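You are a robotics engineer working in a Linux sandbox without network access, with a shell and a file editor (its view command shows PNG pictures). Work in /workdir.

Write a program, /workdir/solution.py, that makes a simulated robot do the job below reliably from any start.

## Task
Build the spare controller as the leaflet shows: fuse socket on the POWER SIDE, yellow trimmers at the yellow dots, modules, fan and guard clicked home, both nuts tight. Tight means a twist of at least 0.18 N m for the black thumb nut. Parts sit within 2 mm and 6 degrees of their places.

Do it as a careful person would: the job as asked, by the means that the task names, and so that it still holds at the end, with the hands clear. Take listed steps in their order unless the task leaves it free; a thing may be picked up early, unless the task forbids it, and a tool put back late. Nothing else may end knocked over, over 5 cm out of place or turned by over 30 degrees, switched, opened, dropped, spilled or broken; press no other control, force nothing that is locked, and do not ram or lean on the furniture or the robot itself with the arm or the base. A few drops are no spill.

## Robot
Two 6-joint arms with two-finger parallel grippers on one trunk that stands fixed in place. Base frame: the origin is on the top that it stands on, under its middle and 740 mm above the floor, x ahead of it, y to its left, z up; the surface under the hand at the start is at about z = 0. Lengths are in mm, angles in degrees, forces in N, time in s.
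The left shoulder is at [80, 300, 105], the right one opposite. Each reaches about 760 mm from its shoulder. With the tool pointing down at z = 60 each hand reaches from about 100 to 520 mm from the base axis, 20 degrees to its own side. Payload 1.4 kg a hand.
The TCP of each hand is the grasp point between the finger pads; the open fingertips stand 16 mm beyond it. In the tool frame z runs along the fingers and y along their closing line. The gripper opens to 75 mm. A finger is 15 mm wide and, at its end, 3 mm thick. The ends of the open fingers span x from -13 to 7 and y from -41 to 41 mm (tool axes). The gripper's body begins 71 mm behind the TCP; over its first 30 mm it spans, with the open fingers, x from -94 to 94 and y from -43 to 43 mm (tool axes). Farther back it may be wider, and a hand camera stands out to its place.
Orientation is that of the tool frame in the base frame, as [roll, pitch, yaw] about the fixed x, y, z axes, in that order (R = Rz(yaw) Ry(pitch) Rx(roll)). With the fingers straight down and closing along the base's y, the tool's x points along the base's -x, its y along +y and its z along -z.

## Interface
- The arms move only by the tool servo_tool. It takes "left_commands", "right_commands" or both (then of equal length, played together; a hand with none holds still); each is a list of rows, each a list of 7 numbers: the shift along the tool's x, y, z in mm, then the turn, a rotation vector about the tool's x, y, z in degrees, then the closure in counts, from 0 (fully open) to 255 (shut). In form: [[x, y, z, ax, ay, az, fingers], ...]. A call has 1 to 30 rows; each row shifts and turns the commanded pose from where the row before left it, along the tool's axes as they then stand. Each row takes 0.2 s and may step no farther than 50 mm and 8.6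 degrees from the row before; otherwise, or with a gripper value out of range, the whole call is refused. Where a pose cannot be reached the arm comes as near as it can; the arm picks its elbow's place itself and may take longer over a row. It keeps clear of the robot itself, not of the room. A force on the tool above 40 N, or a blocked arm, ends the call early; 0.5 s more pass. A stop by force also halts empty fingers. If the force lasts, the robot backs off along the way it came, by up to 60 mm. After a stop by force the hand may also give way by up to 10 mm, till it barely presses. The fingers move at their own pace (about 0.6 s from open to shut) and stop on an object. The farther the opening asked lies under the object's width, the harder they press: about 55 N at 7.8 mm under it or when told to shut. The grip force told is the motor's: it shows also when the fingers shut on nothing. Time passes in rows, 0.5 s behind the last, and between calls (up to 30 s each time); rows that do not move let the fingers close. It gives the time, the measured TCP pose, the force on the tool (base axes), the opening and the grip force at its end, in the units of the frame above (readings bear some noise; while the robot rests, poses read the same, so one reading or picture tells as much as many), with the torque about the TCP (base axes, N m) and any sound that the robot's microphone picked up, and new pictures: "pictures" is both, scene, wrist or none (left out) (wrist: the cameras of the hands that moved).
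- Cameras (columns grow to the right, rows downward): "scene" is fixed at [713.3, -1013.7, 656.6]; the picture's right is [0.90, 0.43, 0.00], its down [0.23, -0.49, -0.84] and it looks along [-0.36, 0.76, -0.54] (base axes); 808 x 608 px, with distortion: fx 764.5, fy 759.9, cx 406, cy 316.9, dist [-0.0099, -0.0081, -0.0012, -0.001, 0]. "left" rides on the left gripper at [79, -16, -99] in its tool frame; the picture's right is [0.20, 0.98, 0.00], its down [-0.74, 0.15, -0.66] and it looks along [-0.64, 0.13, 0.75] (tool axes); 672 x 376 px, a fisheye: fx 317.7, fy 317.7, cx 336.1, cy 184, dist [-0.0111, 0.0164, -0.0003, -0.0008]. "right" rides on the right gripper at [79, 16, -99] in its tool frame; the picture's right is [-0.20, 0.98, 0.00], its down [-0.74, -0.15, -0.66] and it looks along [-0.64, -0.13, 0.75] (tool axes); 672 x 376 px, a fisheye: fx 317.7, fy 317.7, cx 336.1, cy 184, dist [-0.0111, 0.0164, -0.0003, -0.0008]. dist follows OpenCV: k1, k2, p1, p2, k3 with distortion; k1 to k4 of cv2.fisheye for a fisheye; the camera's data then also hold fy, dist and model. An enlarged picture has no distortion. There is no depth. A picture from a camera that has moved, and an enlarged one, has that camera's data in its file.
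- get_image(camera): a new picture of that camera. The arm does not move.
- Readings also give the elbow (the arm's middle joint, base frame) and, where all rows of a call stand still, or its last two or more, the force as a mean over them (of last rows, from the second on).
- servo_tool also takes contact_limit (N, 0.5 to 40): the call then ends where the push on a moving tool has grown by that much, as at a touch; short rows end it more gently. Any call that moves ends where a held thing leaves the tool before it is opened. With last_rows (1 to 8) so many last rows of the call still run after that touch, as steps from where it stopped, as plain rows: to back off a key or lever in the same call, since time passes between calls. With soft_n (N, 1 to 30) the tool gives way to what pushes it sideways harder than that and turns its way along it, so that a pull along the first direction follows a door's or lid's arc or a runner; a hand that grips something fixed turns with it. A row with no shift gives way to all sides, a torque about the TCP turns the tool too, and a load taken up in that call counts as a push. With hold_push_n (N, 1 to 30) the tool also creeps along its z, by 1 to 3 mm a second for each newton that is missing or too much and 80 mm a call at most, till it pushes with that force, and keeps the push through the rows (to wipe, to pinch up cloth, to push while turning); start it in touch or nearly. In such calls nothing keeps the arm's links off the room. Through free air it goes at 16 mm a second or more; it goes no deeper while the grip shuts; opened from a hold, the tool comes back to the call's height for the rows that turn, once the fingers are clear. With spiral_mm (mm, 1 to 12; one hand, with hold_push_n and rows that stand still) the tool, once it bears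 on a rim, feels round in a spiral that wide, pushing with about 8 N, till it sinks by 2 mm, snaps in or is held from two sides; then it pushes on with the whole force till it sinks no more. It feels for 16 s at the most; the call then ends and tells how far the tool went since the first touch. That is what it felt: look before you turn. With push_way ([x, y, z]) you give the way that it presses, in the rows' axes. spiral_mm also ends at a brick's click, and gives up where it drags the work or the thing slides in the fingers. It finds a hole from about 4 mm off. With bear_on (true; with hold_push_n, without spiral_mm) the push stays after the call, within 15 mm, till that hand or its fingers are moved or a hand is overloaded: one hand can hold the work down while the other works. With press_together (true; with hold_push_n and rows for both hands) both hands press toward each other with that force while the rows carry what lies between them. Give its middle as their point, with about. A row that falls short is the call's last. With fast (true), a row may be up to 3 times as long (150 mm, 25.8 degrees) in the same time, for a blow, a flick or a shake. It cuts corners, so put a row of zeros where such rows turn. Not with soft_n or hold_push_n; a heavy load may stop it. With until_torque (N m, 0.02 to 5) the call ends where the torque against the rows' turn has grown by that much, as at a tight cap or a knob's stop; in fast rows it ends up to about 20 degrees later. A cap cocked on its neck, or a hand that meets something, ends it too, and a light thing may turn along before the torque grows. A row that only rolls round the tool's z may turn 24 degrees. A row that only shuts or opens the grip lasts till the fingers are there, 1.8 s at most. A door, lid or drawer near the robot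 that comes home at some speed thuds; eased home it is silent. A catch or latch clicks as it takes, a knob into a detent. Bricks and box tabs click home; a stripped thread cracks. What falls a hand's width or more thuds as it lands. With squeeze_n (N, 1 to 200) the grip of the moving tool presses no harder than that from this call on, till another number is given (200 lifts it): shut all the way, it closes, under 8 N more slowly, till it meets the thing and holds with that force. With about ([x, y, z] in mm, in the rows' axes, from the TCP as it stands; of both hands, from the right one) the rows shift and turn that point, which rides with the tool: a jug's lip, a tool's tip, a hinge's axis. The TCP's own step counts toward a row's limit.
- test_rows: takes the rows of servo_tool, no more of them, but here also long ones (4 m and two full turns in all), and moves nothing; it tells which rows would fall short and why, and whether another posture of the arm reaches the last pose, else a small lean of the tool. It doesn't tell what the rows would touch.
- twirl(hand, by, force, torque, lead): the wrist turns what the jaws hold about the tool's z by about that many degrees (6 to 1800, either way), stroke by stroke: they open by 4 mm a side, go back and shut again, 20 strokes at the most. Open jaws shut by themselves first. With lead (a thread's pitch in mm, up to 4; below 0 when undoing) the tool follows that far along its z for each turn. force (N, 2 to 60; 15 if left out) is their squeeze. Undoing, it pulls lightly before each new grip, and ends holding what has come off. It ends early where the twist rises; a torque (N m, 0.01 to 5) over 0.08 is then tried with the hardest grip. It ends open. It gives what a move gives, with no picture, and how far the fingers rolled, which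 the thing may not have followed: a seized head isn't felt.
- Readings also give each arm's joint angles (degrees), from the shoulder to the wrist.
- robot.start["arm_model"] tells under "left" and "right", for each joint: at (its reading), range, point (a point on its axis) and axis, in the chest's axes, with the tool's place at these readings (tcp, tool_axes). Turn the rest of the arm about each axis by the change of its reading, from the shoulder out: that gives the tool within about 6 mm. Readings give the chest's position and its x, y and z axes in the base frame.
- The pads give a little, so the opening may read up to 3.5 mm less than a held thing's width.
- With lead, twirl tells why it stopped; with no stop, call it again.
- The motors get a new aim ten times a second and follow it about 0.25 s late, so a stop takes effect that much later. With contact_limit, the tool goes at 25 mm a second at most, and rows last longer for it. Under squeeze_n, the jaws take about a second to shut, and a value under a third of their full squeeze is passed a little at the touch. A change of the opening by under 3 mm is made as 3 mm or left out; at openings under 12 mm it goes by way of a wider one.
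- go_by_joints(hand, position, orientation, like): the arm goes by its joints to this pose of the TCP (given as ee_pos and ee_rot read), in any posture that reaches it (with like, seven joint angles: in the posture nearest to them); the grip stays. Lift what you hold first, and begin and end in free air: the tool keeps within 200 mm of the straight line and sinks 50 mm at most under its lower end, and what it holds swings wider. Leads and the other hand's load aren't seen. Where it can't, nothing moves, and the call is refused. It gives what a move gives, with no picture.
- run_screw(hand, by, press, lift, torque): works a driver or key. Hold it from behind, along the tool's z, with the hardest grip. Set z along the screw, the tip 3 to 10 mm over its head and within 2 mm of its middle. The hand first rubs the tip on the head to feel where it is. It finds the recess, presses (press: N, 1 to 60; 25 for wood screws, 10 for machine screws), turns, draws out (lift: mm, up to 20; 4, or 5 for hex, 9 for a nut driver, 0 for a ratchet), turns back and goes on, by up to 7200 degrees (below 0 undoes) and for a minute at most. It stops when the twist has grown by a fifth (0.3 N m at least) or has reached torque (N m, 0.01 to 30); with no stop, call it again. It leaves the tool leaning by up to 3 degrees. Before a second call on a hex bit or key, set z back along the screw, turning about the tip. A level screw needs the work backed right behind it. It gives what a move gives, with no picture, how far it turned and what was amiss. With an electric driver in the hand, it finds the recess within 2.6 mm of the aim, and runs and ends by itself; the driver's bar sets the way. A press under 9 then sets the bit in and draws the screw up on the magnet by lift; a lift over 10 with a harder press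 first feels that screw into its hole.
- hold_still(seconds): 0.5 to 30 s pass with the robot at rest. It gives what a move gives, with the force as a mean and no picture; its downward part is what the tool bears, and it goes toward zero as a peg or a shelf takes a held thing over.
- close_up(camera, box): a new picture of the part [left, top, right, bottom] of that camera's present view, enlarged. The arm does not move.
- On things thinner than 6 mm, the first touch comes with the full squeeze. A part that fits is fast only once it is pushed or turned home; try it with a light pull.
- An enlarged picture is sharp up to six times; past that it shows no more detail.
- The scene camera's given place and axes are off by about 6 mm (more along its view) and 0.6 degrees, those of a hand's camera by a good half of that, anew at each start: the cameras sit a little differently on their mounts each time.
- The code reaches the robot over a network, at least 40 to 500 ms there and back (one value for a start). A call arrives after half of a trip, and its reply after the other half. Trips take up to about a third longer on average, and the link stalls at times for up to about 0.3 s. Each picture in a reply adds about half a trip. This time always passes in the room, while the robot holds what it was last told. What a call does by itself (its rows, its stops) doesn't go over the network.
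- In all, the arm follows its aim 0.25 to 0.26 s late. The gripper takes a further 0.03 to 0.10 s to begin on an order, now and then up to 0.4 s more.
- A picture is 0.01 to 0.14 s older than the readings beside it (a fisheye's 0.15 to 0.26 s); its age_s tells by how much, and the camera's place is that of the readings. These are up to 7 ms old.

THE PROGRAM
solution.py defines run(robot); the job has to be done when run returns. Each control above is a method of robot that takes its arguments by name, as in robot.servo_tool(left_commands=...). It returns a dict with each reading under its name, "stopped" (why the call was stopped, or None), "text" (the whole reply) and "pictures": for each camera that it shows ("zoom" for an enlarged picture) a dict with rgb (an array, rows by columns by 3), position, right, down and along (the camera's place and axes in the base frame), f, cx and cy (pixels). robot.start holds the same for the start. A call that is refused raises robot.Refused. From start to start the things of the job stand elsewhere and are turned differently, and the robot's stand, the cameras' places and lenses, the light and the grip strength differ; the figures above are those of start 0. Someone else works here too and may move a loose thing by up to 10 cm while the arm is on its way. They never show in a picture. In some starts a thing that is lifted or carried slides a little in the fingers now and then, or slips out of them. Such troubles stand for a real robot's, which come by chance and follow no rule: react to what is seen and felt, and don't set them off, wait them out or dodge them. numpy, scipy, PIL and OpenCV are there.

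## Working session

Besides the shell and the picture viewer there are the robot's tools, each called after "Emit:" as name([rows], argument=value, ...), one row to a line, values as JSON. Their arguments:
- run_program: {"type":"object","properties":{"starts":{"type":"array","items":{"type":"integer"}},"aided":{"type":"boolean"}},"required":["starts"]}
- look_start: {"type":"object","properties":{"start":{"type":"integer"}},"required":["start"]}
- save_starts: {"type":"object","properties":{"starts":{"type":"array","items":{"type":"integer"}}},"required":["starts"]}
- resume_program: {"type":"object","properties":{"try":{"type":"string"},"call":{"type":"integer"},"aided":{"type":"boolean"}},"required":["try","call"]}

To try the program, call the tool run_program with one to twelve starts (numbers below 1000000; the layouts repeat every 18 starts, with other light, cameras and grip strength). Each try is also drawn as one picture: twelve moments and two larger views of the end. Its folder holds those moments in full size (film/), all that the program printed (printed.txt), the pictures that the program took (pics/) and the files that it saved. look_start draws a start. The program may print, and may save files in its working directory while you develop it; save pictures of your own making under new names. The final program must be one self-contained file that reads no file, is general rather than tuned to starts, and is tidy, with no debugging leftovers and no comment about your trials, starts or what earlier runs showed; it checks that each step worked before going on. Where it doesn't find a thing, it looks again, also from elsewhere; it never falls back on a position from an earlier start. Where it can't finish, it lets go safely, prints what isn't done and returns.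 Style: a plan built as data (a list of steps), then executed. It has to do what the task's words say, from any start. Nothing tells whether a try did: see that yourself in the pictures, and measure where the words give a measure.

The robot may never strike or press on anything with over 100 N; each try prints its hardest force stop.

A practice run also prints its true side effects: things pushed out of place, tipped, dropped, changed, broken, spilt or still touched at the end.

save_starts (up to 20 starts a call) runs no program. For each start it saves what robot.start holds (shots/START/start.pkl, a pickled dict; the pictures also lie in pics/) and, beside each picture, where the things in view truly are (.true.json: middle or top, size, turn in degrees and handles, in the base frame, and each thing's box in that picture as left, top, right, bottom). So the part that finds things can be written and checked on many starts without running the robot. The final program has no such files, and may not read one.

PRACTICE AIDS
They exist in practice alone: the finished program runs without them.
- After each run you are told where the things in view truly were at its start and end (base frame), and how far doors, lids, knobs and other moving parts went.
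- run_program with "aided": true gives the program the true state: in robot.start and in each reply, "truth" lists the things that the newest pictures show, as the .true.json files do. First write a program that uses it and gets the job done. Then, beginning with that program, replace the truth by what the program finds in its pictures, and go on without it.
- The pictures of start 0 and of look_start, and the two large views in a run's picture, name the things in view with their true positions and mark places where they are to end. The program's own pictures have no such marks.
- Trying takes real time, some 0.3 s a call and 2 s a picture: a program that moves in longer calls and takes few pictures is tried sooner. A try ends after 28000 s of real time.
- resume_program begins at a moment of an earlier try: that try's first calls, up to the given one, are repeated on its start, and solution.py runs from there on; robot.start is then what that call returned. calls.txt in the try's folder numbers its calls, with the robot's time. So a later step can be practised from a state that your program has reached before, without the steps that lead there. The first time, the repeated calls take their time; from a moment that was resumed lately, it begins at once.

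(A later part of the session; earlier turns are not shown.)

```bash
cd /workdir; cat src/d_view.py
```

```text
# ---------------------------------------------------------------- pictures

def tones(rgb):
    """Log brightness, redness and blueness."""
    logs = np.log(np.asarray(rgb, np.float32) + 10)
    return np.stack([logs.mean(-1), logs[..., 0] - logs[..., 1], logs[..., 2] - logs[..., 1]], -1)


def grey_tone(rgb):
    """The tone of a grey as bright as the bench, which is the one large brown thing in view."""
    tone = tones(rgb[::4, ::4]).reshape(-1, 3)
    brown = (abs(tone[:, 1] - 0.23) < 0.13) & (abs(tone[:, 2] + 0.3) < 0.15)
    return np.median(tone[brown], 0) + (0, -0.21, 0.25) if brown.mean() > 0.05 else None


def likeness(tone, paint):
    """From 0 to 1, how well tones go with a paint, or each with its own paint."""
    hue, spread, pale, deep, dark, bright = np.moveaxis(np.float32(list(PAINTS.values()))[paint], -1, 0)
    light, red, blue = np.moveaxis(tone, -1, 0)
    cosine, sine = np.cos(np.radians(hue)), np.sin(np.radians(hue))
    along, across = red * cosine + blue * sine, blue * cosine - red * sine
    nearest = np.clip(along, pale, deep)
    miss = (across / (0.035 + np.radians(spread) * abs(nearest))) ** 2 + ((along - nearest) / 0.05) ** 2
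    return (1 + (miss + ((light - np.clip(light, dark, bright)) / 0.15) ** 2) / 6) ** -2


def bench_light(rgb, grey):
    """For every eighth pixel: its brightness over the grey's, and whether it has the bench's hue."""
    tone = tones(rgb[::8, ::8]) - grey
    return tone[..., 0], likeness(tone * (0.2, 1, 1), PAINT["bench"]) > 0.8


def exposed(rgb, grey):
    """A camera's grey at the exposure of this picture, as far as the bench in it tells."""
    light, bench = bench_light(rgb, grey)
    return grey + (np.median(light[bench]) if bench.mean() > 0.1 else 0, 0, 0)


def evenly_lit(rgb, grey):
    """A wide picture without the slow changes of the light on the bench."""
    light, bench = np.float32(bench_light(rgb, grey))
    light = cv2.GaussianBlur(bench * light, (0, 0), 9) / (cv2.GaussianBlur(bench, (0, 0), 9) + 0.02)
    return rgb * cv2.resize(np.exp(-light), rgb.shape[1::-1])[..., None]


def camera_pose(picture):
    frame = pose(picture["position"])
    frame[:3, :3] = Rotation.from_matrix(
        np.c_[picture["right"], picture["down"], picture["along"]]).as_matrix()
    return frame


def lens_matrix(picture, zoom=1.0):
    focal, cx, cy = (picture[name] * zoom for name in ("f", "cx", "cy"))
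    return np.array([[focal, 0, cx - 0.5], [0, focal, cy - 0.5], [0, 0, 1]])


def scene_view(robot, zoom=2.5):
    """The scene camera's whole view, pieced together from enlarged tiles."""
    scene = robot.get_image(camera="scene")["pictures"]["scene"]
    size = np.array(scene["rgb"].shape[1::-1])
    tile, whole = (size * 0.36).astype(int), np.zeros((*(size[::-1] * zoom).astype(int), 3), np.uint8)
    for corner in itertools.product(*np.linspace(0, size - tile, 3).astype(int).T):
        part = robot.close_up(camera="scene", box=np.r_[corner, corner + tile].tolist())["pictures"]["zoom"]
        gain = np.median(scene["rgb"][corner[1]:, corner[0]:][:tile[1], :tile[0]]) / np.median(part["rgb"])
        turn = (inv(camera_pose(scene)) @ camera_pose(part))[:3, :3]
        cv2.warpPerspective(cv2.convertScaleAbs(part["rgb"], alpha=gain),
                            lens_matrix(scene, zoom) @ turn @ inv(lens_matrix(part)), whole.shape[1::-1],
                            whole, cv2.INTER_LINEAR, cv2.BORDER_TRANSPARENT)
    grey = grey_tone(scene["rgb"])
    picture = {name: scene[name] * zoom for name in ("f", "cx", "cy")}
    return View(dict(picture, rgb=evenly_lit(whole, grey)), camera_pose(scene), grey)


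def scene_detail(robot, scene, point, radius):
    """An enlarged picture from the scene camera of what lies within a radius of a point."""
    seen, size = carry(inv(camera_pose(scene)), point), np.array(scene["rgb"].shape[1::-1])
    half = int(scene["f"] * radius / seen[2])
    middle = np.clip((scene["cx"], scene["cy"]) + scene["f"] * seen[:2] / seen[2], half, size - half).astype(int)
    part = robot.close_up(camera="scene", box=np.r_[middle - half, middle + half].tolist())["pictures"]["zoom"]
    return View(part, camera_pose(part), exposed(part["rgb"], grey_tone(scene["rgb"])))


def lookup(image, pixels):
    """Interpolated values of an image at an array of pixel places."""
    flat = np.float32(pixels).reshape(len(pixels), -1, 2)
    values = cv2.remap(image, flat, None, cv2.INTER_LINEAR, borderMode=cv2.BORDER_REPLICATE)
    return values.reshape(pixels.shape[:-1] + image.shape[2:])


def paint_over(image, points, value, margin):
    """Fills the hull of these points, and a margin round it."""
    hull = np.int32(np.round(cv2.convexHull(np.float32(points)) * 16))
    cv2.fillConvexPoly(image, hull, float(value), shift=4)
    if margin >= 0.5:
        cv2.polylines(image, [hull], True, float(value), int(round(2 * margin)), shift=4)


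def best_step(rates, worth, gaps, merits, strengths, reach, prior, expected):
    """Slides a model's edges onto those found near them, from many starts at once, and keeps the best."""
    worth = worth * 60 / len(worth)
    scatter = np.linalg.cholesky(inv(rates.T @ rates / len(rates) * 30 / reach ** 2 + prior))
    products = (rates[:, :, None] * rates[:, None]).reshape(-1, 36)
    random, step = np.random.default_rng(0), np.zeros(6)
    for starts, width in ((80, 1.0), (40, 0.6)) if reach > 4 else ((1, 0.0),):
        steps = step + width * (random.normal(size=(starts, 6)) @ scatter.T) * np.linspace(0, 1.5, starts)[:, None]
        for tolerance in np.maximum(np.array([0.4, 0.25, 0.16, 0.12, 0.1, 0.1]) * reach * (0.4 + 0.6 * width), 0.75):
            misses = gaps - (steps @ rates.T)[..., None]
            nearness = 1 / (1 + (misses / tolerance) ** 2)
            choice = (merits * nearness).argmax(2)[..., None]
            gap, miss, near, merit, strength = (
                np.take_along_axis(np.broadcast_to(table, misses.shape), choice, 2)[..., 0]
                for table in (gaps, misses, nearness, merits, strengths))
            trust = worth * strength * near ** 2 / tolerance ** 2
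            hessians = (trust @ products).reshape(-1, 6, 6) + prior
            steps = np.linalg.solve(hessians, (trust * gap @ rates + prior @ expected)[..., None])[..., 0]
        best = ((merit * strength) ** 0.5 * near @ worth - ((steps - expected) @ prior * (steps - expected)).sum(1) / 2).argmax()
        step = steps[best]
    return step, hessians[best], miss[best], strength[best]


@dataclass
class Fit:
    """A shape's pose in a view, with the shares of its edges and paints that bear it out."""
    pose: np.ndarray
    edges: float = 0.0
    paints: float = 0.0
    shown: float = 0.0
    spread: np.ndarray = None

    @property
    def score(self):
        return self.edges * self.paints


class View:
    """An enlarged picture, free of distortion, and the pose of its camera."""

    def __init__(self, picture, camera, grey):
        self.rgb = np.float32(picture["rgb"])
        self.lens = lens_matrix(picture)
        self.focal, self.centre = self.lens[0, 0], self.lens[:2, 2]
        self.size = np.array(self.rgb.shape[1::-1])
        self.camera, self.grey, self.blurs = camera, np.float32(grey), {}
        self.arms, self.blockers = [], []       # the shapes and poses of the arms, and of all that hides things

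    @property
    def eye(self):
        return self.camera[:3, 3]

    def blurred(self, width):
        width = 2 ** (round(2 * np.log2(width)) / 2)
        if width not in self.blurs:
            self.blurs[width] = cv2.GaussianBlur(self.rgb, (0, 0), width)
        return self.blurs[width]

    def tones_at(self, pixels, blur=0.8):
        return tones(lookup(self.blurred(blur), pixels)) - self.grey

    def project(self, points):
        seen = carry(inv(self.camera), points)
        return self.centre + self.focal * seen[..., :2] / np.maximum(seen[..., 2:], 1)

    def rays(self, pixels):
        rays = np.c_[(pixels - self.centre) / self.focal, np.ones(len(pixels))]
        return rays / norm(rays, axis=1)[:, None] @ self.camera[:3, :3].T

    def on_level(self, pixels, height):
        rays = self.rays(np.atleast_2d(pixels))
        return self.eye + rays * ((height - self.eye[2]) / np.minimum(rays[:, 2:], -1e-3))

    def scale(self, point):
        """Pixels to a millimetre at a point."""
        return self.focal / max(carry(inv(self.camera), point)[2], 1)

    def inside(self, pixels, margin=0):
        return ((pixels >= margin) & (pixels <= self.size - 1 - margin)).all(-1)

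    def cast(self, shape, frame, pixels):
        return shape.cast(carry(inv(frame), self.eye), self.rays(pixels) @ frame[:3, :3])

    def hidden(self, pixels, depth):
        """Where a known thing stands nearer than these depths."""
        covered = np.zeros(len(pixels), bool)
        for shape, frame in self.blockers:
            covered |= self.cast(shape, frame, pixels)[0] < depth
        return covered

    def outline(self, shape, frame, samples):
        """Samples of the edges that show: edge, share along it, normal, and the paint each side."""
        eye = carry(inv(frame), self.eye)
        normals = shape.normals[shape.sides]
        facing = (normals * (eye - shape.edges[:, :1])).sum(2) > 0
        sharp = (normals[:, 0] * normals[:, 1]).sum(1) < 0.6
        ends = self.project(carry(frame, shape.edges.reshape(-1, 3))).reshape(-1, 2, 2)
        lengths = norm(ends[:, 1] - ends[:, 0], axis=1)
        lengths *= (facing[:, 0] != facing[:, 1]) | (facing.all(1) & sharp)
        lengths = np.where(lengths > 1.5, np.minimum(lengths, self.size.max()), 0)
        marks = np.arange(0.5, samples) * lengths.sum() / samples
        edge = np.minimum(np.searchsorted(lengths.cumsum(), marks), len(lengths) - 1)
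        share = 1 - (lengths.cumsum()[edge] - marks) / (lengths[edge] + 1e-9)
        share = np.clip(share, 0.06, 0.94)
        points = shape.edges[edge, 0] + share[:, None] * np.diff(shape.edges[edge], axis=1)[:, 0]
        pixels, depth = self.project(carry(frame, points)), norm(points - eye, axis=1)
        along = (ends[edge, 1] - ends[edge, 0]) / (lengths[edge, None] + 1e-9)
        across = along[:, ::-1] * (1, -1)
        depths, faces = zip(*(self.cast(shape, frame, pixels + side * across) for side in (-0.3, 0.3)))
        slack = 0.25 + 2.5 / self.scale(carry(frame, shape.middle))
        shows = abs(np.minimum(*depths) - depth) < slack
        beside = [self.cast(shape, frame, pixels + side * across) for side in (-2.0, 2.0)]
        paints = np.array([np.where(face < 0, ANY, shape.paints[face]) for _, face in beside]).T
        bend = (shape.normals[faces[0]] * shape.normals[faces[1]]).sum(1)
        step = abs(np.minimum(depths[0], 1e5) - np.minimum(depths[1], 1e5))
        shows &= (paints[:, 0] != paints[:, 1]) | (bend < 0.6) | (step > 2 * slack)
        clear = shows & self.inside(pixels, 3)
        for side in (-3.0, 3.0):
            clear[clear] = ~self.hidden((pixels + side * across)[clear], depth[clear])
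        return edge[clear], share[clear], across[clear], paints[clear], clear.sum() / max(shows.sum(), 1)

    def find_edges(self, pixels, across, paints, reach):
        """Along each normal: how far off the likeliest edges lie, their merits and their strengths."""
        stride = max(1.0, round(reach / 14))
        steps = np.arange(-np.ceil(reach / stride) - 3, np.ceil(reach / stride) + 4) * stride
        lines = pixels[:, None] + steps[:, None] * across[:, None]
        along = 1.5 * stride * across[:, None, ::-1] * (1, -1)
        image = self.blurred(0.7 * stride)
        colours = sum(lookup(image, lines + side * along) for side in (-1, 0, 1)) / 3
        slope = norm(colours[:, 2:] - colours[:, :-2], axis=2) / (colours[:, 1:-1].mean(2) + 40)
        strength = slope[:, 2:-2]
        peak = (strength >= slope[:, 1:-3]) & (strength > slope[:, 3:-1]) & (strength > 0.03)
        tone = tones(colours) - self.grey
        merit = peak * strength / (strength + 0.12)
        differ = paints[:, :1] != paints[:, 1:]
        for side, (own, far) in enumerate(((tone[:, 1:-5], tone[:, 5:-1]), (tone[:, 5:-1], tone[:, 1:-5]))):
            paint = paints[:, side, None]
            good, other = likeness(own, paint), likeness(far, paint)
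            merit *= np.where(differ & (paint != ANY), (0.2 + 0.8 * good) * (1 - 0.7 * other), 1)
        rows = np.arange(len(pixels))[:, None]
        best = np.argsort(-merit * np.exp(-0.5 * (steps[3:-3] / reach) ** 2), 1)[:, :4]
        before, at, after = (slope[rows, best + k] for k in (1, 2, 3))
        fine = np.clip(0.5 * (before - after) / np.minimum(before - 2 * at + after, -1e-6), -0.5, 0.5)
        return steps[3 + best] + fine * stride, merit[rows, best], (merit[rows, best] > 0) * at / (at + 0.12)

    def refine(self, shape, guess, spread, reach, samples=900, axes=np.eye(4)):
        """Fits the shape's edges, within reach (mm) of a guess with this spread (mm, degrees)."""
        pivot = pose(shape.middle)
        axes = np.kron(np.eye(2), axes[:3, :3])
        prior = axes / np.repeat(spread, 6 // len(spread)) ** 2 @ axes.T
        frame, scale = guess, self.scale(carry(guess, shape.middle))
        reach = float(np.clip(reach * scale, 3, 48))
        for reach in [reach] + [r for r in (28, 14, 7) if r < reach] + [3]:
            edge, share, across, paints, shown = self.outline(shape, frame, samples if reach < 4 else min(samples, 350))
            if len(edge) < 15:
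                return Fit(guess)
            points = carry(frame, shape.edge_points(edge, share, carry(inv(frame), self.eye)))
            pixels = self.project(points)
            levers = np.c_[across * self.focal, ((self.centre - pixels) * across).sum(1)] @ self.camera[:3, :3].T
            levers /= carry(inv(self.camera), points)[:, 2:]
            rates = np.c_[levers, np.radians(np.cross(points - carry(frame, shape.middle), levers))]
            worth = np.where(paints[:, 0] != paints[:, 1], 1.0, 0.3)
            step, hessian, miss, strength = best_step(
                rates, worth, *self.find_edges(pixels, across, paints, reach), reach,
                prior, offset(frame @ pivot, guess @ pivot))
            frame = nudged(frame @ pivot, step) @ inv(pivot)
        beyond = pixels + max(3, 1.2 * scale) * across * np.where(paints[:, :1] == ANY, -1, 1)
        spill = likeness(self.tones_at(beyond), paints.min(1)) * ((paints == ANY).sum(1) == 1)
        edges = (abs(miss) < max(1.2, 0.25 * scale)) * np.minimum(strength / 0.45, 1) * (1 - 0.8 * spill)
        return Fit(frame, np.average(edges, weights=worth), self.agreement(shape, frame), shown, inv(hessian))

    def agreement(self, shape, frame):
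        """How well the shape's paints show where this pose puts them."""
        corners = self.project(carry(frame, shape.corners))
        low, high = np.clip([corners.min(0), corners.max(0)], 0, self.size - 1)
        pixels = np.stack(np.meshgrid(*np.linspace(low, high, 44).T), -1).reshape(-1, 2)
        depth, face = self.cast(shape, frame, pixels)
        shows = (face >= 0) & (shape.paints[face] != ANY)
        shows[shows] = ~self.hidden(pixels[shows], depth[shows])
        if shows.sum() < 10:
            return 0.0
        paints = shape.paints[face[shows]]
        good = np.minimum(1.5 * likeness(self.tones_at(pixels[shows]), paints), 1)
        return np.average(good, weights=np.bincount(paints)[paints] ** -0.5)

    def search(self, shape, guesses, reach, cells=26):
        """Slides the shape's painted image over the picture; gives the shifted guesses, best first."""
        middle = carry(guesses[0], shape.middle)
        cell = 2 * shape.radius * self.scale(middle) / cells
        half, slide = cells // 2 + 3, int(np.ceil(reach * self.scale(middle) / cell))
        steps = np.arange(-half - slide, half + slide + 1) * cell
        field_ = self.project(middle) + np.stack(np.meshgrid(steps, steps), -1)
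        tone = self.tones_at(field_, max(0.5, 0.25 * cell))
        flat = field_.reshape(-1, 2)
        known = self.inside(flat) & ~self.hidden(flat, norm(middle - self.eye) - shape.radius / 3)
        known = known.reshape(tone.shape[:2])
        paints = np.setdiff1d(shape.paints, ANY)
        maps = {paint: np.float32(known * (np.minimum(1.5 * likeness(tone, paint), 1) - 0.4))
                for paint in paints}
        own = np.max([maps[paint] for paint in paints], 0)
        window = field_[slide:len(steps) - slide, slide:len(steps) - slide] - self.project(middle)
        results = []
        for guess in guesses:
            anchor = carry(guess, shape.middle)
            face = self.cast(shape, guess, window.reshape(-1, 2) + self.project(anchor))[1]
            drawn = np.where(face < 0, -1, shape.paints[face]).reshape(window.shape[:2])
            halo = np.float32(cv2.dilate(np.uint8(drawn >= 0), np.ones((5, 5))) & (drawn < 0))
            score = -0.4 * cv2.matchTemplate(own, halo / max(halo.sum(), 1), cv2.TM_CCORR)
            areas = {paint: (drawn == paint).sum() for paint in paints}
            total = sum(area ** 0.5 for area in areas.values())
            for paint, area in areas.items():
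                if area:
                    mask = np.float32((drawn == paint) / area ** 0.5 / total)
                    score += cv2.matchTemplate(maps[paint], mask, cv2.TM_CCORR)
            row, column = np.unravel_index(score.argmax(), score.shape)
            spot = self.on_level(field_[row + half, column + half], anchor[2])[0]
            results.append((score[row, column], moved(guess, spot - anchor)))
        return sorted(results, key=lambda result: -result[0])

    def locate(self, kind, guesses, reach, spread, keep=8, apart=20):
        """The best fit of a part that lies within reach of one of these guesses."""
        starts = []
        for score, start in self.search(kind.shape, guesses, reach):
            if score > 0.1 and len(starts) < keep and all(kind.apart(start, other) > apart for other in starts):
                starts.append(start)
        fits = [self.refine(kind.shape, start, spread, 1.5 + kind.shape.radius / 10, 300) for start in starts]
        best = max(fits, key=lambda fit: fit.score, default=Fit(guesses[0]))
        return self.refine(kind.shape, best.pose, spread, 1 + kind.shape.radius / 30) if fits else best

    def covered(self, paints=None, margin=3.0):
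        """The pixels that known things take up, or those of their solids that have these paints."""
        mask = np.zeros(self.rgb.shape[:2], np.uint8)
        for shape, frame in self.blockers:
            for solid in shape.solids:
                corners = carry(frame, np.r_[solid.foot, solid.top])
                depth = carry(inv(self.camera), corners)[:, 2] - 40
                if (paints is None or solid.paint in paints) and depth.max() > 0:
                    cuts = [a + (b - a) * s / (s - t) for a, s in zip(corners[depth > 0], depth[depth > 0])
                            for b, t in zip(corners[depth < 0], depth[depth < 0])]
                    pixels = self.project(np.array([*corners[depth > 0], *cuts]))
                    paint_over(mask, pixels, 1, min(margin * self.focal / (depth.max() + 40), 40))
        return mask > 0

    @cached_property
    def tone(self):
        return tones(self.blurred(0.8)) - self.grey

    @cached_property
    def bench(self):
        return likeness(self.tone, PAINT["bench"])

    def seeds(self, kind):
        """The pixels at the middle of such patches of the kind's paint as no known thing explains."""
        alike = "other", kind.key, {"green": "board", "white": "metal"}.get(kind.key)
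        mask = likeness(self.tone, PAINT[kind.key]) > np.maximum(self.bench, 0.5)
        mask = np.uint8(mask & ~self.covered(alike))
        mask = cv2.morphologyEx(mask, cv2.MORPH_CLOSE, np.ones((7, 7)))
        _, _, boxes, middles = cv2.connectedComponentsWithStats(mask)
        sizes = [area / (self.scale(point) * kind.shape.radius) ** 2
                 for area, point in zip(boxes[:, 4], self.on_level(middles, 0))]
        return [middles[i] for i in np.argsort(sizes)[::-1] if i and 0.025 < sizes[i] < 6]
```

```bash
cd /workdir; cat src/e_arm.py src/f_bench.py
```

```text
# ---------------------------------------------------------------- arms

# Joints: turn, shoulder, elbow, wrist pitch, wrist side, roll; the axis of each and the link before it.
AXES = (2, 1, 1, 1, 0, 2)
LINKS = ((0, 0, 0), (20, 0, 105), (0, 0, 264), (-60, 0, 245), (0, 0, 74), (0, 0, 0))
TOOL = pose((44, 0, 166.3))
# The left arm's ranges. Turned farther inward it would meet the pole; stretched farther, it sways.
LOWEST, HIGHEST = np.array([-91, -86, 36, -86, -86, -117.0]), np.array([140, 116, 172, 87, 86, 117.0])
SAG = np.array([0, 0.15, 0.08, 0, 0, 0])
FRICTION = np.array([0.17, 0.65, 0.38, 0.22, 0.27, 0.25])
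FULL_OPENING = 75.0
FOLDED, PARKED = np.array([0, -20, 60, 85, 0, 0.0]), np.array([135, 0, 55, 85, 0, 0.0])
FINGER_TIP = np.array([0.55, 0, 16])
# Sections of a finger: z, then its span in x and, from the opening outward, in y.
FINGER = ((16, -4.7, 5.8, 0.06, 2.8), (-11, -31.8, 6.1, 0.6, 7.4), (-26, -50, 6.6, 1.6, 13.2),
          (-46, -93, 7.2, 2.9, 23), (-66, -93, 8, 3, 31))
# Balls that fill the left hand: middle and radius.
HAND_BALLS = np.array([(10, 34, 0, 0), (10, -34, 0, 0), (-13, 25, -65, 26), (-13, -25, -65, 26), (-80, 26, -70, 23),
                       (-80, -26, -70, 23), (-33, 0, -106, 45), (70, -17, -119, 20)])


def turning(axis, angles):
    """A stack of turns about one of the three axes."""
    frames = np.tile(np.eye(4), np.shape(angles) + (1, 1))
    i, j = (axis + 1) % 3, (axis + 2) % 3
    frames[..., i, i] = frames[..., j, j] = np.cos(np.radians(angles))
    frames[..., j, i] = np.sin(np.radians(angles))
    frames[..., i, j] = -frames[..., j, i]
    return frames


def fingers(opening):
    solids = []
    for side in both(1):
        rings = [box((x0, x1), sorted((side * (opening / 2 + y0), side * (opening / 2 + y1))), (z, z), "black").top
                 for z, x0, x1, y0, y1 in FINGER]
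        solids += [Solid(foot, top, "black") for top, foot in zip(rings, rings[1:])]
    return solids


def hand_body(side):
    """Plate, motor and camera, in the tool frame."""
    camera = box(span(11.5), span(15, -16 * side), span(11.5), "other")
    return [box((-94, 8), span(43), (-85, -58), "other"), box((-92, -72), span(15), (-102, -80), "other"),
            rod(-44, 0, 33, (-200, -80), "other", 8), box((-15, 85), span(12, -8 * side), (-118, -103), "other"),
            shifted(pose((89, 0, -101), (0, 45, 0)), camera)]


ARM_LINKS = [Shape(solids) for solids in (
    [rod(0, 0, 48, (0, 140), "other", 8)], [box(span(40), span(42), (-40, 300), "other")],
    [box((-92, 40), span(44), (-40, 70), "other"), box((-92, -28), span(34), (0, 280), "other")],
    [box((-48, 40), span(44), (-40, 110), "other")], [box(span(42), span(38), (-36, 60), "other")])]
STAND = Shape([
    rod(0, 0, 54, (0, 45), "other"), rod(0, 0, 42, (0, 140), "other", 8),
    shifted(pose((0, 0, 90), (0, -17, 0)), rod(0, 0, 28, (0, 480), "other", 8)),
    box((-200, -75), span(80), (520, 630), "other"),
    *[box(span(37, 60), span(101, y), (0, 3), "other") for y in both(300)]])


class Trouble(Exception):
    """An action did not go as planned."""


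class Link:
    """Passes calls on to the robot, and notes whether it hears a part click home."""

    def __init__(self, robot):
        self.robot, self.start, self.clicked = robot, robot.start, False

    def __getattr__(self, control):
        def call(**arguments):
            try:
                reply = getattr(self.robot, control)(**arguments)
            except self.robot.Refused as refusal:
                raise Trouble(f"{control} was refused: {refusal}") from refusal
            self.clicked |= bool(re.search("heard:.*(snap|click)", reply["text"]))
            return reply
        return call


class Arm:
    """One arm. Its joints and poses are the true ones, as far as its trim is known."""

    def __init__(self, robot, name):
        self.robot, self.name, self.side = robot, name, 1 if name == "left" else -1
        self.foot = np.array([60.0, 300.0 * self.side, 0.0])
        self.reply, self.lens = robot.start, robot.start["pictures"][name]
        self.trim = np.zeros(6)
        self.mount = self.given_mount = inv(self.read_pose) @ camera_pose(self.lens)
        self.grey = grey_tone(self.lens["rgb"])
        self.parked = PARKED * (self.side, 1, 1, 1, 1, 1)
        self.command, self.closure, self.calibrated = None, 0, False
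        self.held, self.hold = None, None       # the thing in the hand, and its pose in the tool frame

    def frames(self, joints):
        """The frames of the six links and the tool, for joints or a stack of them."""
        frames = [pose(self.foot)]
        for axis, link, angles in zip(AXES, LINKS, np.moveaxis(joints, -1, 0)):
            frames.append(frames[-1] @ pose(link) @ turning(axis, angles))
        return frames[1:] + [frames[-1] @ TOOL]

    def tool_at(self, joints):
        return self.frames(joints)[-1]

    def solve(self, tools):
        """The joints for a tool pose or a stack of them; not numbers where the arm is too short."""
        wrist = (tools @ inv(TOOL))[..., :3, 3] - self.foot - 105 * UP
        turn = np.degrees(np.arctan2(wrist[..., 1], wrist[..., 0]))
        tools = turning(2, -turn) @ tools
        side = -np.degrees(np.arcsin(np.clip(tools[..., 1, 2], -1, 1)))
        pitch = np.arctan2(tools[..., 0, 2], tools[..., 2, 2]) % (2 * np.pi)
        out = norm(wrist[..., :2], axis=-1) - 20 - 74 * np.sin(pitch)
        up = wrist[..., 2] - 74 * np.cos(pitch)
        upper, fore = 264, np.hypot(60, 245)
        cosine = (out ** 2 + up ** 2 - upper ** 2 - fore ** 2) / (2 * upper * fore)
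        bend = np.arccos(np.where(abs(cosine) < 0.985, cosine, np.nan))
        shoulder = np.degrees(np.arctan2(out, up) - np.arctan2(fore * np.sin(bend), upper + fore * cosine))
        elbow, pitch = np.degrees(bend + np.arctan2(60, 245)), np.degrees(pitch)
        rolled = turning(0, -side) @ turning(1, -pitch) @ tools
        roll = np.degrees(np.arctan2(rolled[..., 1, 0], rolled[..., 0, 0]))
        return np.stack([turn, shoulder, elbow, pitch - shoulder - elbow, side, roll], -1)

    def elbowroom(self, joints):
        """For a stack of joints: how far the hand keeps from the arm's foot, upper arm and axis."""
        frames = self.frames(joints)
        middles = HAND_BALLS[:, :3] * (1, self.side, 1)
        foot = norm(np.maximum(abs(carry(frames[-1], middles) - self.foot) - (42, 116, 76), 0), axis=2)
        upper = norm(np.minimum(carry(inv(frames[1]) @ frames[-1], middles) - (14.5, 0, 0), (1e3, 1e3, 0)), axis=2)
        return np.minimum((np.minimum(foot, upper - 35) - HAND_BALLS[:, 3]).min(1) - 4,
                          (inv(frames[0]) @ frames[4])[:, 0, 3] - 50)

    def leeway(self, joints):
        """How far the nearest joint is from its end, or the hand from the arm itself; below 0 if out of reach."""
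        stack = np.atleast_2d(joints - self.trim)
        mirrored = stack * (self.side, 1, 1, 1, 1, 1)
        leeway = np.nan_to_num(np.minimum(mirrored - LOWEST, HIGHEST - mirrored).min(1), nan=-99)
        folded = (leeway > 0) & (stack[:, 2] > 95)
        if folded.any():
            leeway[folded] = np.minimum(leeway[folded], self.elbowroom(stack[folded]) / 2)
        return leeway.reshape(joints.shape[:-1])

    def bodies(self, joints):
        """The shapes that make up the arm, with their poses."""
        frames = self.frames(joints)
        return [*zip(ARM_LINKS, frames), (Shape(hand_body(self.side) + fingers(self.opening)), frames[-1])]

    def above(self, tool, height):
        """Joints so far above a tool pose."""
        return self.rise(self.solve(tool), height)[-1]

    def rise(self, joints, height):
        """Joints on a way up from these: straight up where the arm can, else by the shoulder or the elbow."""
        path, steps = [joints], int(np.ceil(height / 8))
        for _ in range(steps):
            last, frames = path[-1], self.frames(path[-1])
            options = [self.solve(moved(frames[-1], height / steps * UP))]
            for joint in (1, 2):
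                lever = carry(inv(frames[0]), frames[-1][:3, 3])[0] - carry(inv(frames[0]), frames[joint][:3, 3])[0]
                options.append(last - np.eye(6)[joint] * np.degrees(height / steps / max(lever, 70)))
            least = min(1, self.leeway(last)) - 1e-6
            path.append(next((each for each in options if self.leeway(each) > least and abs(each - last).max() < 7), last))
        return path

    def read(self, name):
        return self.reply[f"{self.name}_{name}"]

    @property
    def read_pose(self):
        frame = pose(self.read("ee_pos"))
        frame[:3, :3] = Rotation.from_euler("xyz", self.read("ee_rot"), degrees=True).as_matrix()
        return frame

    @property
    def read_joints(self):
        return self.solve(self.read_pose)

    @property
    def joints(self):
        return self.read_joints + self.trim

    @property
    def tool(self):
        return self.tool_at(self.joints)

    @property
    def opening(self):
        return self.read("gripper_width")

    def rolled(self, tool):
        """How far the hand has turned on from a tool pose, about its z."""
        roll = self.joints[5] - self.solve(tool)[5]
        return roll + heading((inv(tool @ spin(z=roll)) @ self.tool)[:3, 0])

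    def relax(self):
        """Sets the command to where the arm is, which ends any push."""
        self.command = self.read_joints
        with suppress(Trouble):
            self.reply = self.robot.go_by_joints(hand=self.name, position=self.read("ee_pos"),
                                                 orientation=self.read("ee_rot"), like=self.read("joint angles"))

    def send(self, steps, **options):
        rows = [[*map(float, step), self.closure] for step in steps]
        self.reply = self.robot.servo_tool(**{f"{self.name}_commands": rows}, **options)
        ended = bool(self.reply["stopped"]) or "out of reach" in self.reply["text"]
        if ended or "hold_push_n" in options:
            self.command = None
        return not ended

    def lead(self, command, way):
        """What to add to a command, so that joints that go this way overcome their friction."""
        lag = command - self.read_joints + SAG
        moving = np.sign(way) * np.maximum(np.sign(way) * lag, 0.85 * FRICTION)
        share = np.clip(abs(way) / 0.08 - 0.5, 0, 1)
        return share * np.clip(moving, -1.3 * FRICTION, 1.3 * FRICTION) + (1 - share) * lag - SAG

    def follow(self, path, stride=45.0, **options):
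        """Goes through these joints by rows no longer than the stride; False if the call ended early."""
        if not np.isfinite(path).all():
            raise Trouble(f"the {self.name} arm is too short")
        if self.command is None:
            self.relax()
        path = [self.read_joints] + [joints - self.trim for joints in path]
        commands = [joints + self.lead(self.command, joints - last) for last, joints in zip(path, path[1:])]
        rows = []
        for command in commands:
            for count in itertools.count(1):
                tools = self.tool_at(np.linspace(self.command, command, count + 1))
                steps = np.array([np.r_[step[:3, 3], turn_of(step)] for step in inv(tools[:-1]) @ tools[1:]])
                if norm(steps[:, :3], axis=1).max() <= stride and norm(steps[:, 3:], axis=1).max() <= 8.4:
                    break
            rows += list(steps)
            self.command = command
        return all(self.send(rows[first:first + 30], **options) for first in range(0, len(rows), 30))

    def settle(self, joints, within=0.5, tries=3):
        """Creeps up on these joints until the tool is within so many mm of where they put it."""
        for _ in range(tries):
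            miss = offset(self.tool, self.tool_at(joints))
            if norm(miss[:3]) < within and norm(miss[3:]) < within:
                return
            if not self.follow([joints], stride=max(norm(miss[:3]) / 2, 3)):
                raise Trouble("the hand met something")

    def bear_down(self, force, **options):
        self.send(np.zeros((8, 6)), hold_push_n=force, push_way=(-UP @ self.tool[:3, :3]).tolist(), **options)

    def open_to(self, opening, now=True):
        self.closure = int(np.clip(round(255 * (1 - opening / FULL_OPENING)), 0, 255))
        if now:
            self.send([np.zeros(6)])

    def view(self, point, radius):
        """An enlarged picture from the hand's camera of what lies within a radius of a point."""
        seen = carry(inv(self.tool @ self.mount), point)
        angle = np.arctan2(norm(seen[:2]), seen[2])
        bent = angle * np.polyval([*self.lens["dist"][::-1], 1], angle ** 2)
        middle = (self.lens["cx"], self.lens["cy"]) + self.lens["f"] * bent * seen[:2] / (norm(seen[:2]) + 1e-9)
        size = np.array(self.lens["rgb"].shape[1::-1])
        half = np.clip(self.lens["f"] * np.arctan(radius / norm(seen)), 45, (250, size[1] / 2)).astype(int)
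        middle = np.clip(middle, half, size - half).astype(int)
        frame = np.r_[middle - half, middle + half].tolist()
        picture = self.robot.close_up(camera=self.name, box=frame)["pictures"]["zoom"]
        camera = self.tool @ self.mount @ inv(self.read_pose @ self.given_mount) @ camera_pose(picture)
        return View(picture, camera, exposed(picture["rgb"], self.grey))

    def find_mount(self):
        """Corrects the place of the hand's camera by where it sees the fingertips."""
        view, tool = self.view(self.tool[:3, 3], 60), self.tool
        view.size[1] = min(view.size[1], view.project(carry(tool, [(6, 45, -30), (6, -45, -30)]))[:, 1].min())
        shape = Shape(fingers(self.opening))
        starts = [tool @ pose(shift) for shift in np.r_[np.zeros((1, 3)), 4 * np.eye(3), -4 * np.eye(3)]]
        first = max((view.refine(shape, start, (4, 0.3), 5, 300) for start in starts), key=lambda fit: fit.score)
        fit = view.refine(shape, placed(tool, first.pose[:3, 3]), (2.5, 0.3), 1.5)
        DEV("mount", view, [(shape, fit)], offset(np.eye(4), inv(tool) @ fit.pose))
        if fit.score > 0.4:
            self.mount = inv(fit.pose) @ tool @ self.mount
        return fit.score > 0.4


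# ---------------------------------------------------------------- the bench

MAP_CORNER, MAP_SIZE = np.array([-500, -1000]), (1500, 2000)
CLUTTER_HEIGHT = 22
GOOD_FIT = 0.42


@dataclass(eq=False)
class Thing:
    kind: Kind
    pose: np.ndarray
    error: float = 4.0      # how far off its pose may be
    seated: bool = False

    @property
    def middle(self):
        return carry(self.pose, self.kind.shape.middle)

    @property
    def foot(self):
        return carry(self.pose, self.kind.shape.corners)[:, 2].min()

    def towing_point(self, way):
        """A point on its top, so far back that a pull along this way does not tip it."""
        corners = carry(self.pose, self.kind.shape.corners) - self.middle
        half = min(abs(corners @ way).max(), 1 / abs(way @ self.pose[:3, :3] / np.ptp(self.kind.shape.corners, axis=0) * 2).max())
        return self.middle + corners[:, 2].max() * UP + way * max(half - 3.2 * corners[:, 2].max(), 4 - half)

    def spans(self, point):
        """Whether a point lies over or under it."""
        return (abs(carry(inv(self.pose), point))[:2] < self.kind.shape.bounds[0, 1, :2]).all()


def on_map(grid, points):
    cells = np.clip(np.round(points[..., :2] - MAP_CORNER).astype(int), 0, np.array(MAP_SIZE) - 1)
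    return grid[cells[..., 1], cells[..., 0]]


def nearest(kind, frame, reference):
    """Of the poses in which a part looks the same, the one nearest to a reference."""
    return min((frame @ turn for turn in kind.turns), key=lambda each: norm(turn_of(inv(reference) @ each)))


def levelled(view, kind, fit):
    """The fit of a part that rests level, if that does about as well."""
    for rest, turn in itertools.product([*kind.rests, *kind.fallen], kind.turns):
        up = (fit.pose @ turn)[:3, :3] @ rest[2, :3]
        if angle_between(up, UP) < 6 and kind.shape.radius < 45:
            middle = carry(fit.pose, kind.shape.middle)
            guess = pose(middle) @ aligning(up, UP) @ pose(-middle) @ fit.pose
            level = view.refine(kind.shape, guess, (5, 5, 3, 0.5, 0.5, 5), 1)
            return level if level.score > fit.score - 0.06 else fit
    return fit


class Bench:
    """What is known of the things on the bench, and of the room that they leave."""

    def __init__(self, arms):
        self.arms, self.things = arms, []
        self.seen, self.bare = np.zeros((2, *MAP_SIZE[::-1]), bool)

    def all(self, name):
        return [thing for thing in self.things if thing.kind.name == name]

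    def one(self, name):
        return self.all(name)[0]

    def lacks(self, name):
        return KINDS[name].count - len(self.all(name))

    def loose(self, name=None):
        held = [arm.held for arm in self.arms]
        return [thing for thing in (self.all(name) if name else self.things)
                if thing.kind.pinches and not thing.seated and thing not in held]

    def fixtures(self):
        return [(STAND, np.eye(4))] + [(BACKDROP, leaflet.pose) for leaflet in self.all("leaflet")]

    def veil(self, view, *but):
        """Tells a view what may hide things in it."""
        things = [(thing.kind.shape, thing.pose) for thing in self.things if thing not in but]
        view.blockers = self.fixtures() + things + view.arms

    def level(self, point, *but):
        """The height at which a thing would lie at this point."""
        return max([thing.pose[2, 3] + thing.kind.floor for thing in self.things
                    if thing.kind.floor and thing not in but and thing.spans(point)], default=0.0)

    def put(self, thing, frame):
        """Notes where a loose thing was seen. Its height is known better than the cameras tell it."""
        thing.pose = frame
        gap = thing.foot - (self.level(thing.middle, thing) if thing.kind.shape.radius < 45 else 0)
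        if abs(gap) < 14 and thing.kind.name != "board":
            thing.pose = moved(frame, -gap * UP)

    def heights(self, arm, *but):
        """A map of the heights that this arm's hand has to clear."""
        others = [body for other in self.arms for body in other.bodies(other.parked)[:1 if other is arm else None]]
        bodies = [(shape, frame, 8.0) for shape, frame in self.fixtures() + others]
        bodies += [(thing.kind.shape, thing.pose, thing.error) for thing in self.things
                   if thing not in (*but, arm.held) and thing.kind.name != "leaflet"]
        solids = [(carry(frame, np.r_[solid.foot, solid.top]), margin)
                  for shape, frame, margin in bodies for solid in shape.solids]
        grid = np.float32(self.seen & ~self.bare) * CLUTTER_HEIGHT
        layer = np.zeros_like(grid)
        for corners, margin in sorted(solids, key=lambda solid: solid[0][:, 2].max()):
            paint_over(layer, corners[:, :2] - MAP_CORNER, corners[:, 2].max(), margin)
        return np.maximum(grid, layer)

    def chart(self, view):
        """Notes where the view shows bare bench, and where something unknown."""
        self.veil(view)
        ground = inv(view.camera) @ pose((*MAP_CORNER, 4))
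        seen, bare = (cv2.warpPerspective(np.uint8(mask), view.lens @ ground[:3, [0, 1, 3]], MAP_SIZE,
                                          flags=cv2.WARP_INVERSE_MAP | cv2.INTER_NEAREST)
                      for mask in (~view.covered(margin=8), view.bench > 0.5))
        ahead = np.add.outer(ground[2, 1] * np.arange(MAP_SIZE[1]), ground[2, 0] * np.arange(MAP_SIZE[0]))
        seen = (seen > 0) & (ahead + ground[2, 3] > 0)
        odd = cv2.morphologyEx(np.uint8(seen & (bare == 0)), cv2.MORPH_OPEN, np.ones((7, 7)))
        self.seen |= seen
        self.bare[seen] = odd[seen] == 0

    def taken(self, thing):
        """Whether a thing of about this size is known in its place already."""
        radius = thing.kind.shape.radius
        return any(norm(other.middle - thing.middle) < (0.9 if other.kind is thing.kind else 0.6) * radius
                   for other in self.things if 0.5 < other.kind.shape.radius / radius < 2)

    def within_station(self, point):
        bases = self.all("base")
        return not bases or norm(point[:2] - bases[0].middle[:2]) < 560

    def sightings(self, view, kind, close):
        """Fits of a kind of part to the unexplained patches of its paint, the best first."""
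        radius, fits = kind.shape.radius, []
        give = 1 if radius < 30 or kind.name in ("base", "board") else 0.3 if close else 0.03
        spread = (radius / 2, radius / 2, 4 if close else give * (1.5 + radius / 25), 3 * give, 3 * give, 15)
        for pixel in view.seeds(kind)[:12]:
            level = self.level(view.on_level(pixel, 12)[0]) if radius < 45 else 0
            point = view.on_level(pixel, level + 10)[0]
            if not self.within_station(point):
                continue
            attitudes = kind.attitudes(15 if radius < 45 else 7.5)
            fit = view.locate(kind, [kind.resting(each, point, level) for each in attitudes], 0.8 * radius, spread)
            if close and fit.score < 0.65 and fit.paints > 0.3 and (kind.lying or kind.name == "board"):
                leans = [spin(z=way) @ spin(x=25 if kind.lying else 8) @ spin(z=-way) for way in range(0, 360, 60)]
                guesses = [kind.resting(lean @ each, point, level) for lean in leans for each in attitudes]
                fit = max(fit, view.locate(kind, guesses, 0.8 * radius, (10, 10, 4, 12, 12, 15), keep=10),
                          key=lambda each: each.score)
            fits.append(levelled(view, kind, fit) if close else fit)
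        return sorted(fits, key=lambda fit: -fit.score * fit.shown ** 0.5)

    def spot(self, view, name, close=False):
        """Adds such things of a kind as are lacking and show in the view."""
        kind = KINDS[name]
        if not self.lacks(name):
            return
        self.veil(view)
        for fit in self.sightings(view, kind, close):
            thing = Thing(kind, fit.pose, 1.5 if close else 5.0)
            self.put(thing, fit.pose)
            if fit.score * fit.shown ** 0.5 > GOOD_FIT and fit.shown > 0.5 and self.lacks(name) and not self.taken(thing):
                self.things.append(thing)
                DEV("spot " + name, view, [(kind.shape, fit)], np.r_[thing.middle, fit.pose[2, 3] - thing.pose[2, 3]], quiet=True)

    def spot_leaflet(self, view):
        """The leaflet leans somewhere along a long side of the base."""
        self.veil(view)
        base = self.one("base")
        level = pose(base.middle * (1, 1, 0), (0, 0, heading(base.pose[:3, 0])))
        guesses = [level @ turn @ pose((x, y, 0)) for turn in base.kind.turns
                   for x in (-40, 0, 40) for y in range(190, 260, 20)]
        fit = max((view.refine(LEAFLET, guess, (20, 20, 0.1, 0.1, 0.1, 5), 20, 200) for guess in guesses),
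                  key=lambda fit: fit.score * fit.shown ** 0.5)
        if fit.score < 0.1:
            raise Trouble("the leaflet is not to be seen")
        self.things.append(Thing(KINDS["leaflet"], fit.pose))
```

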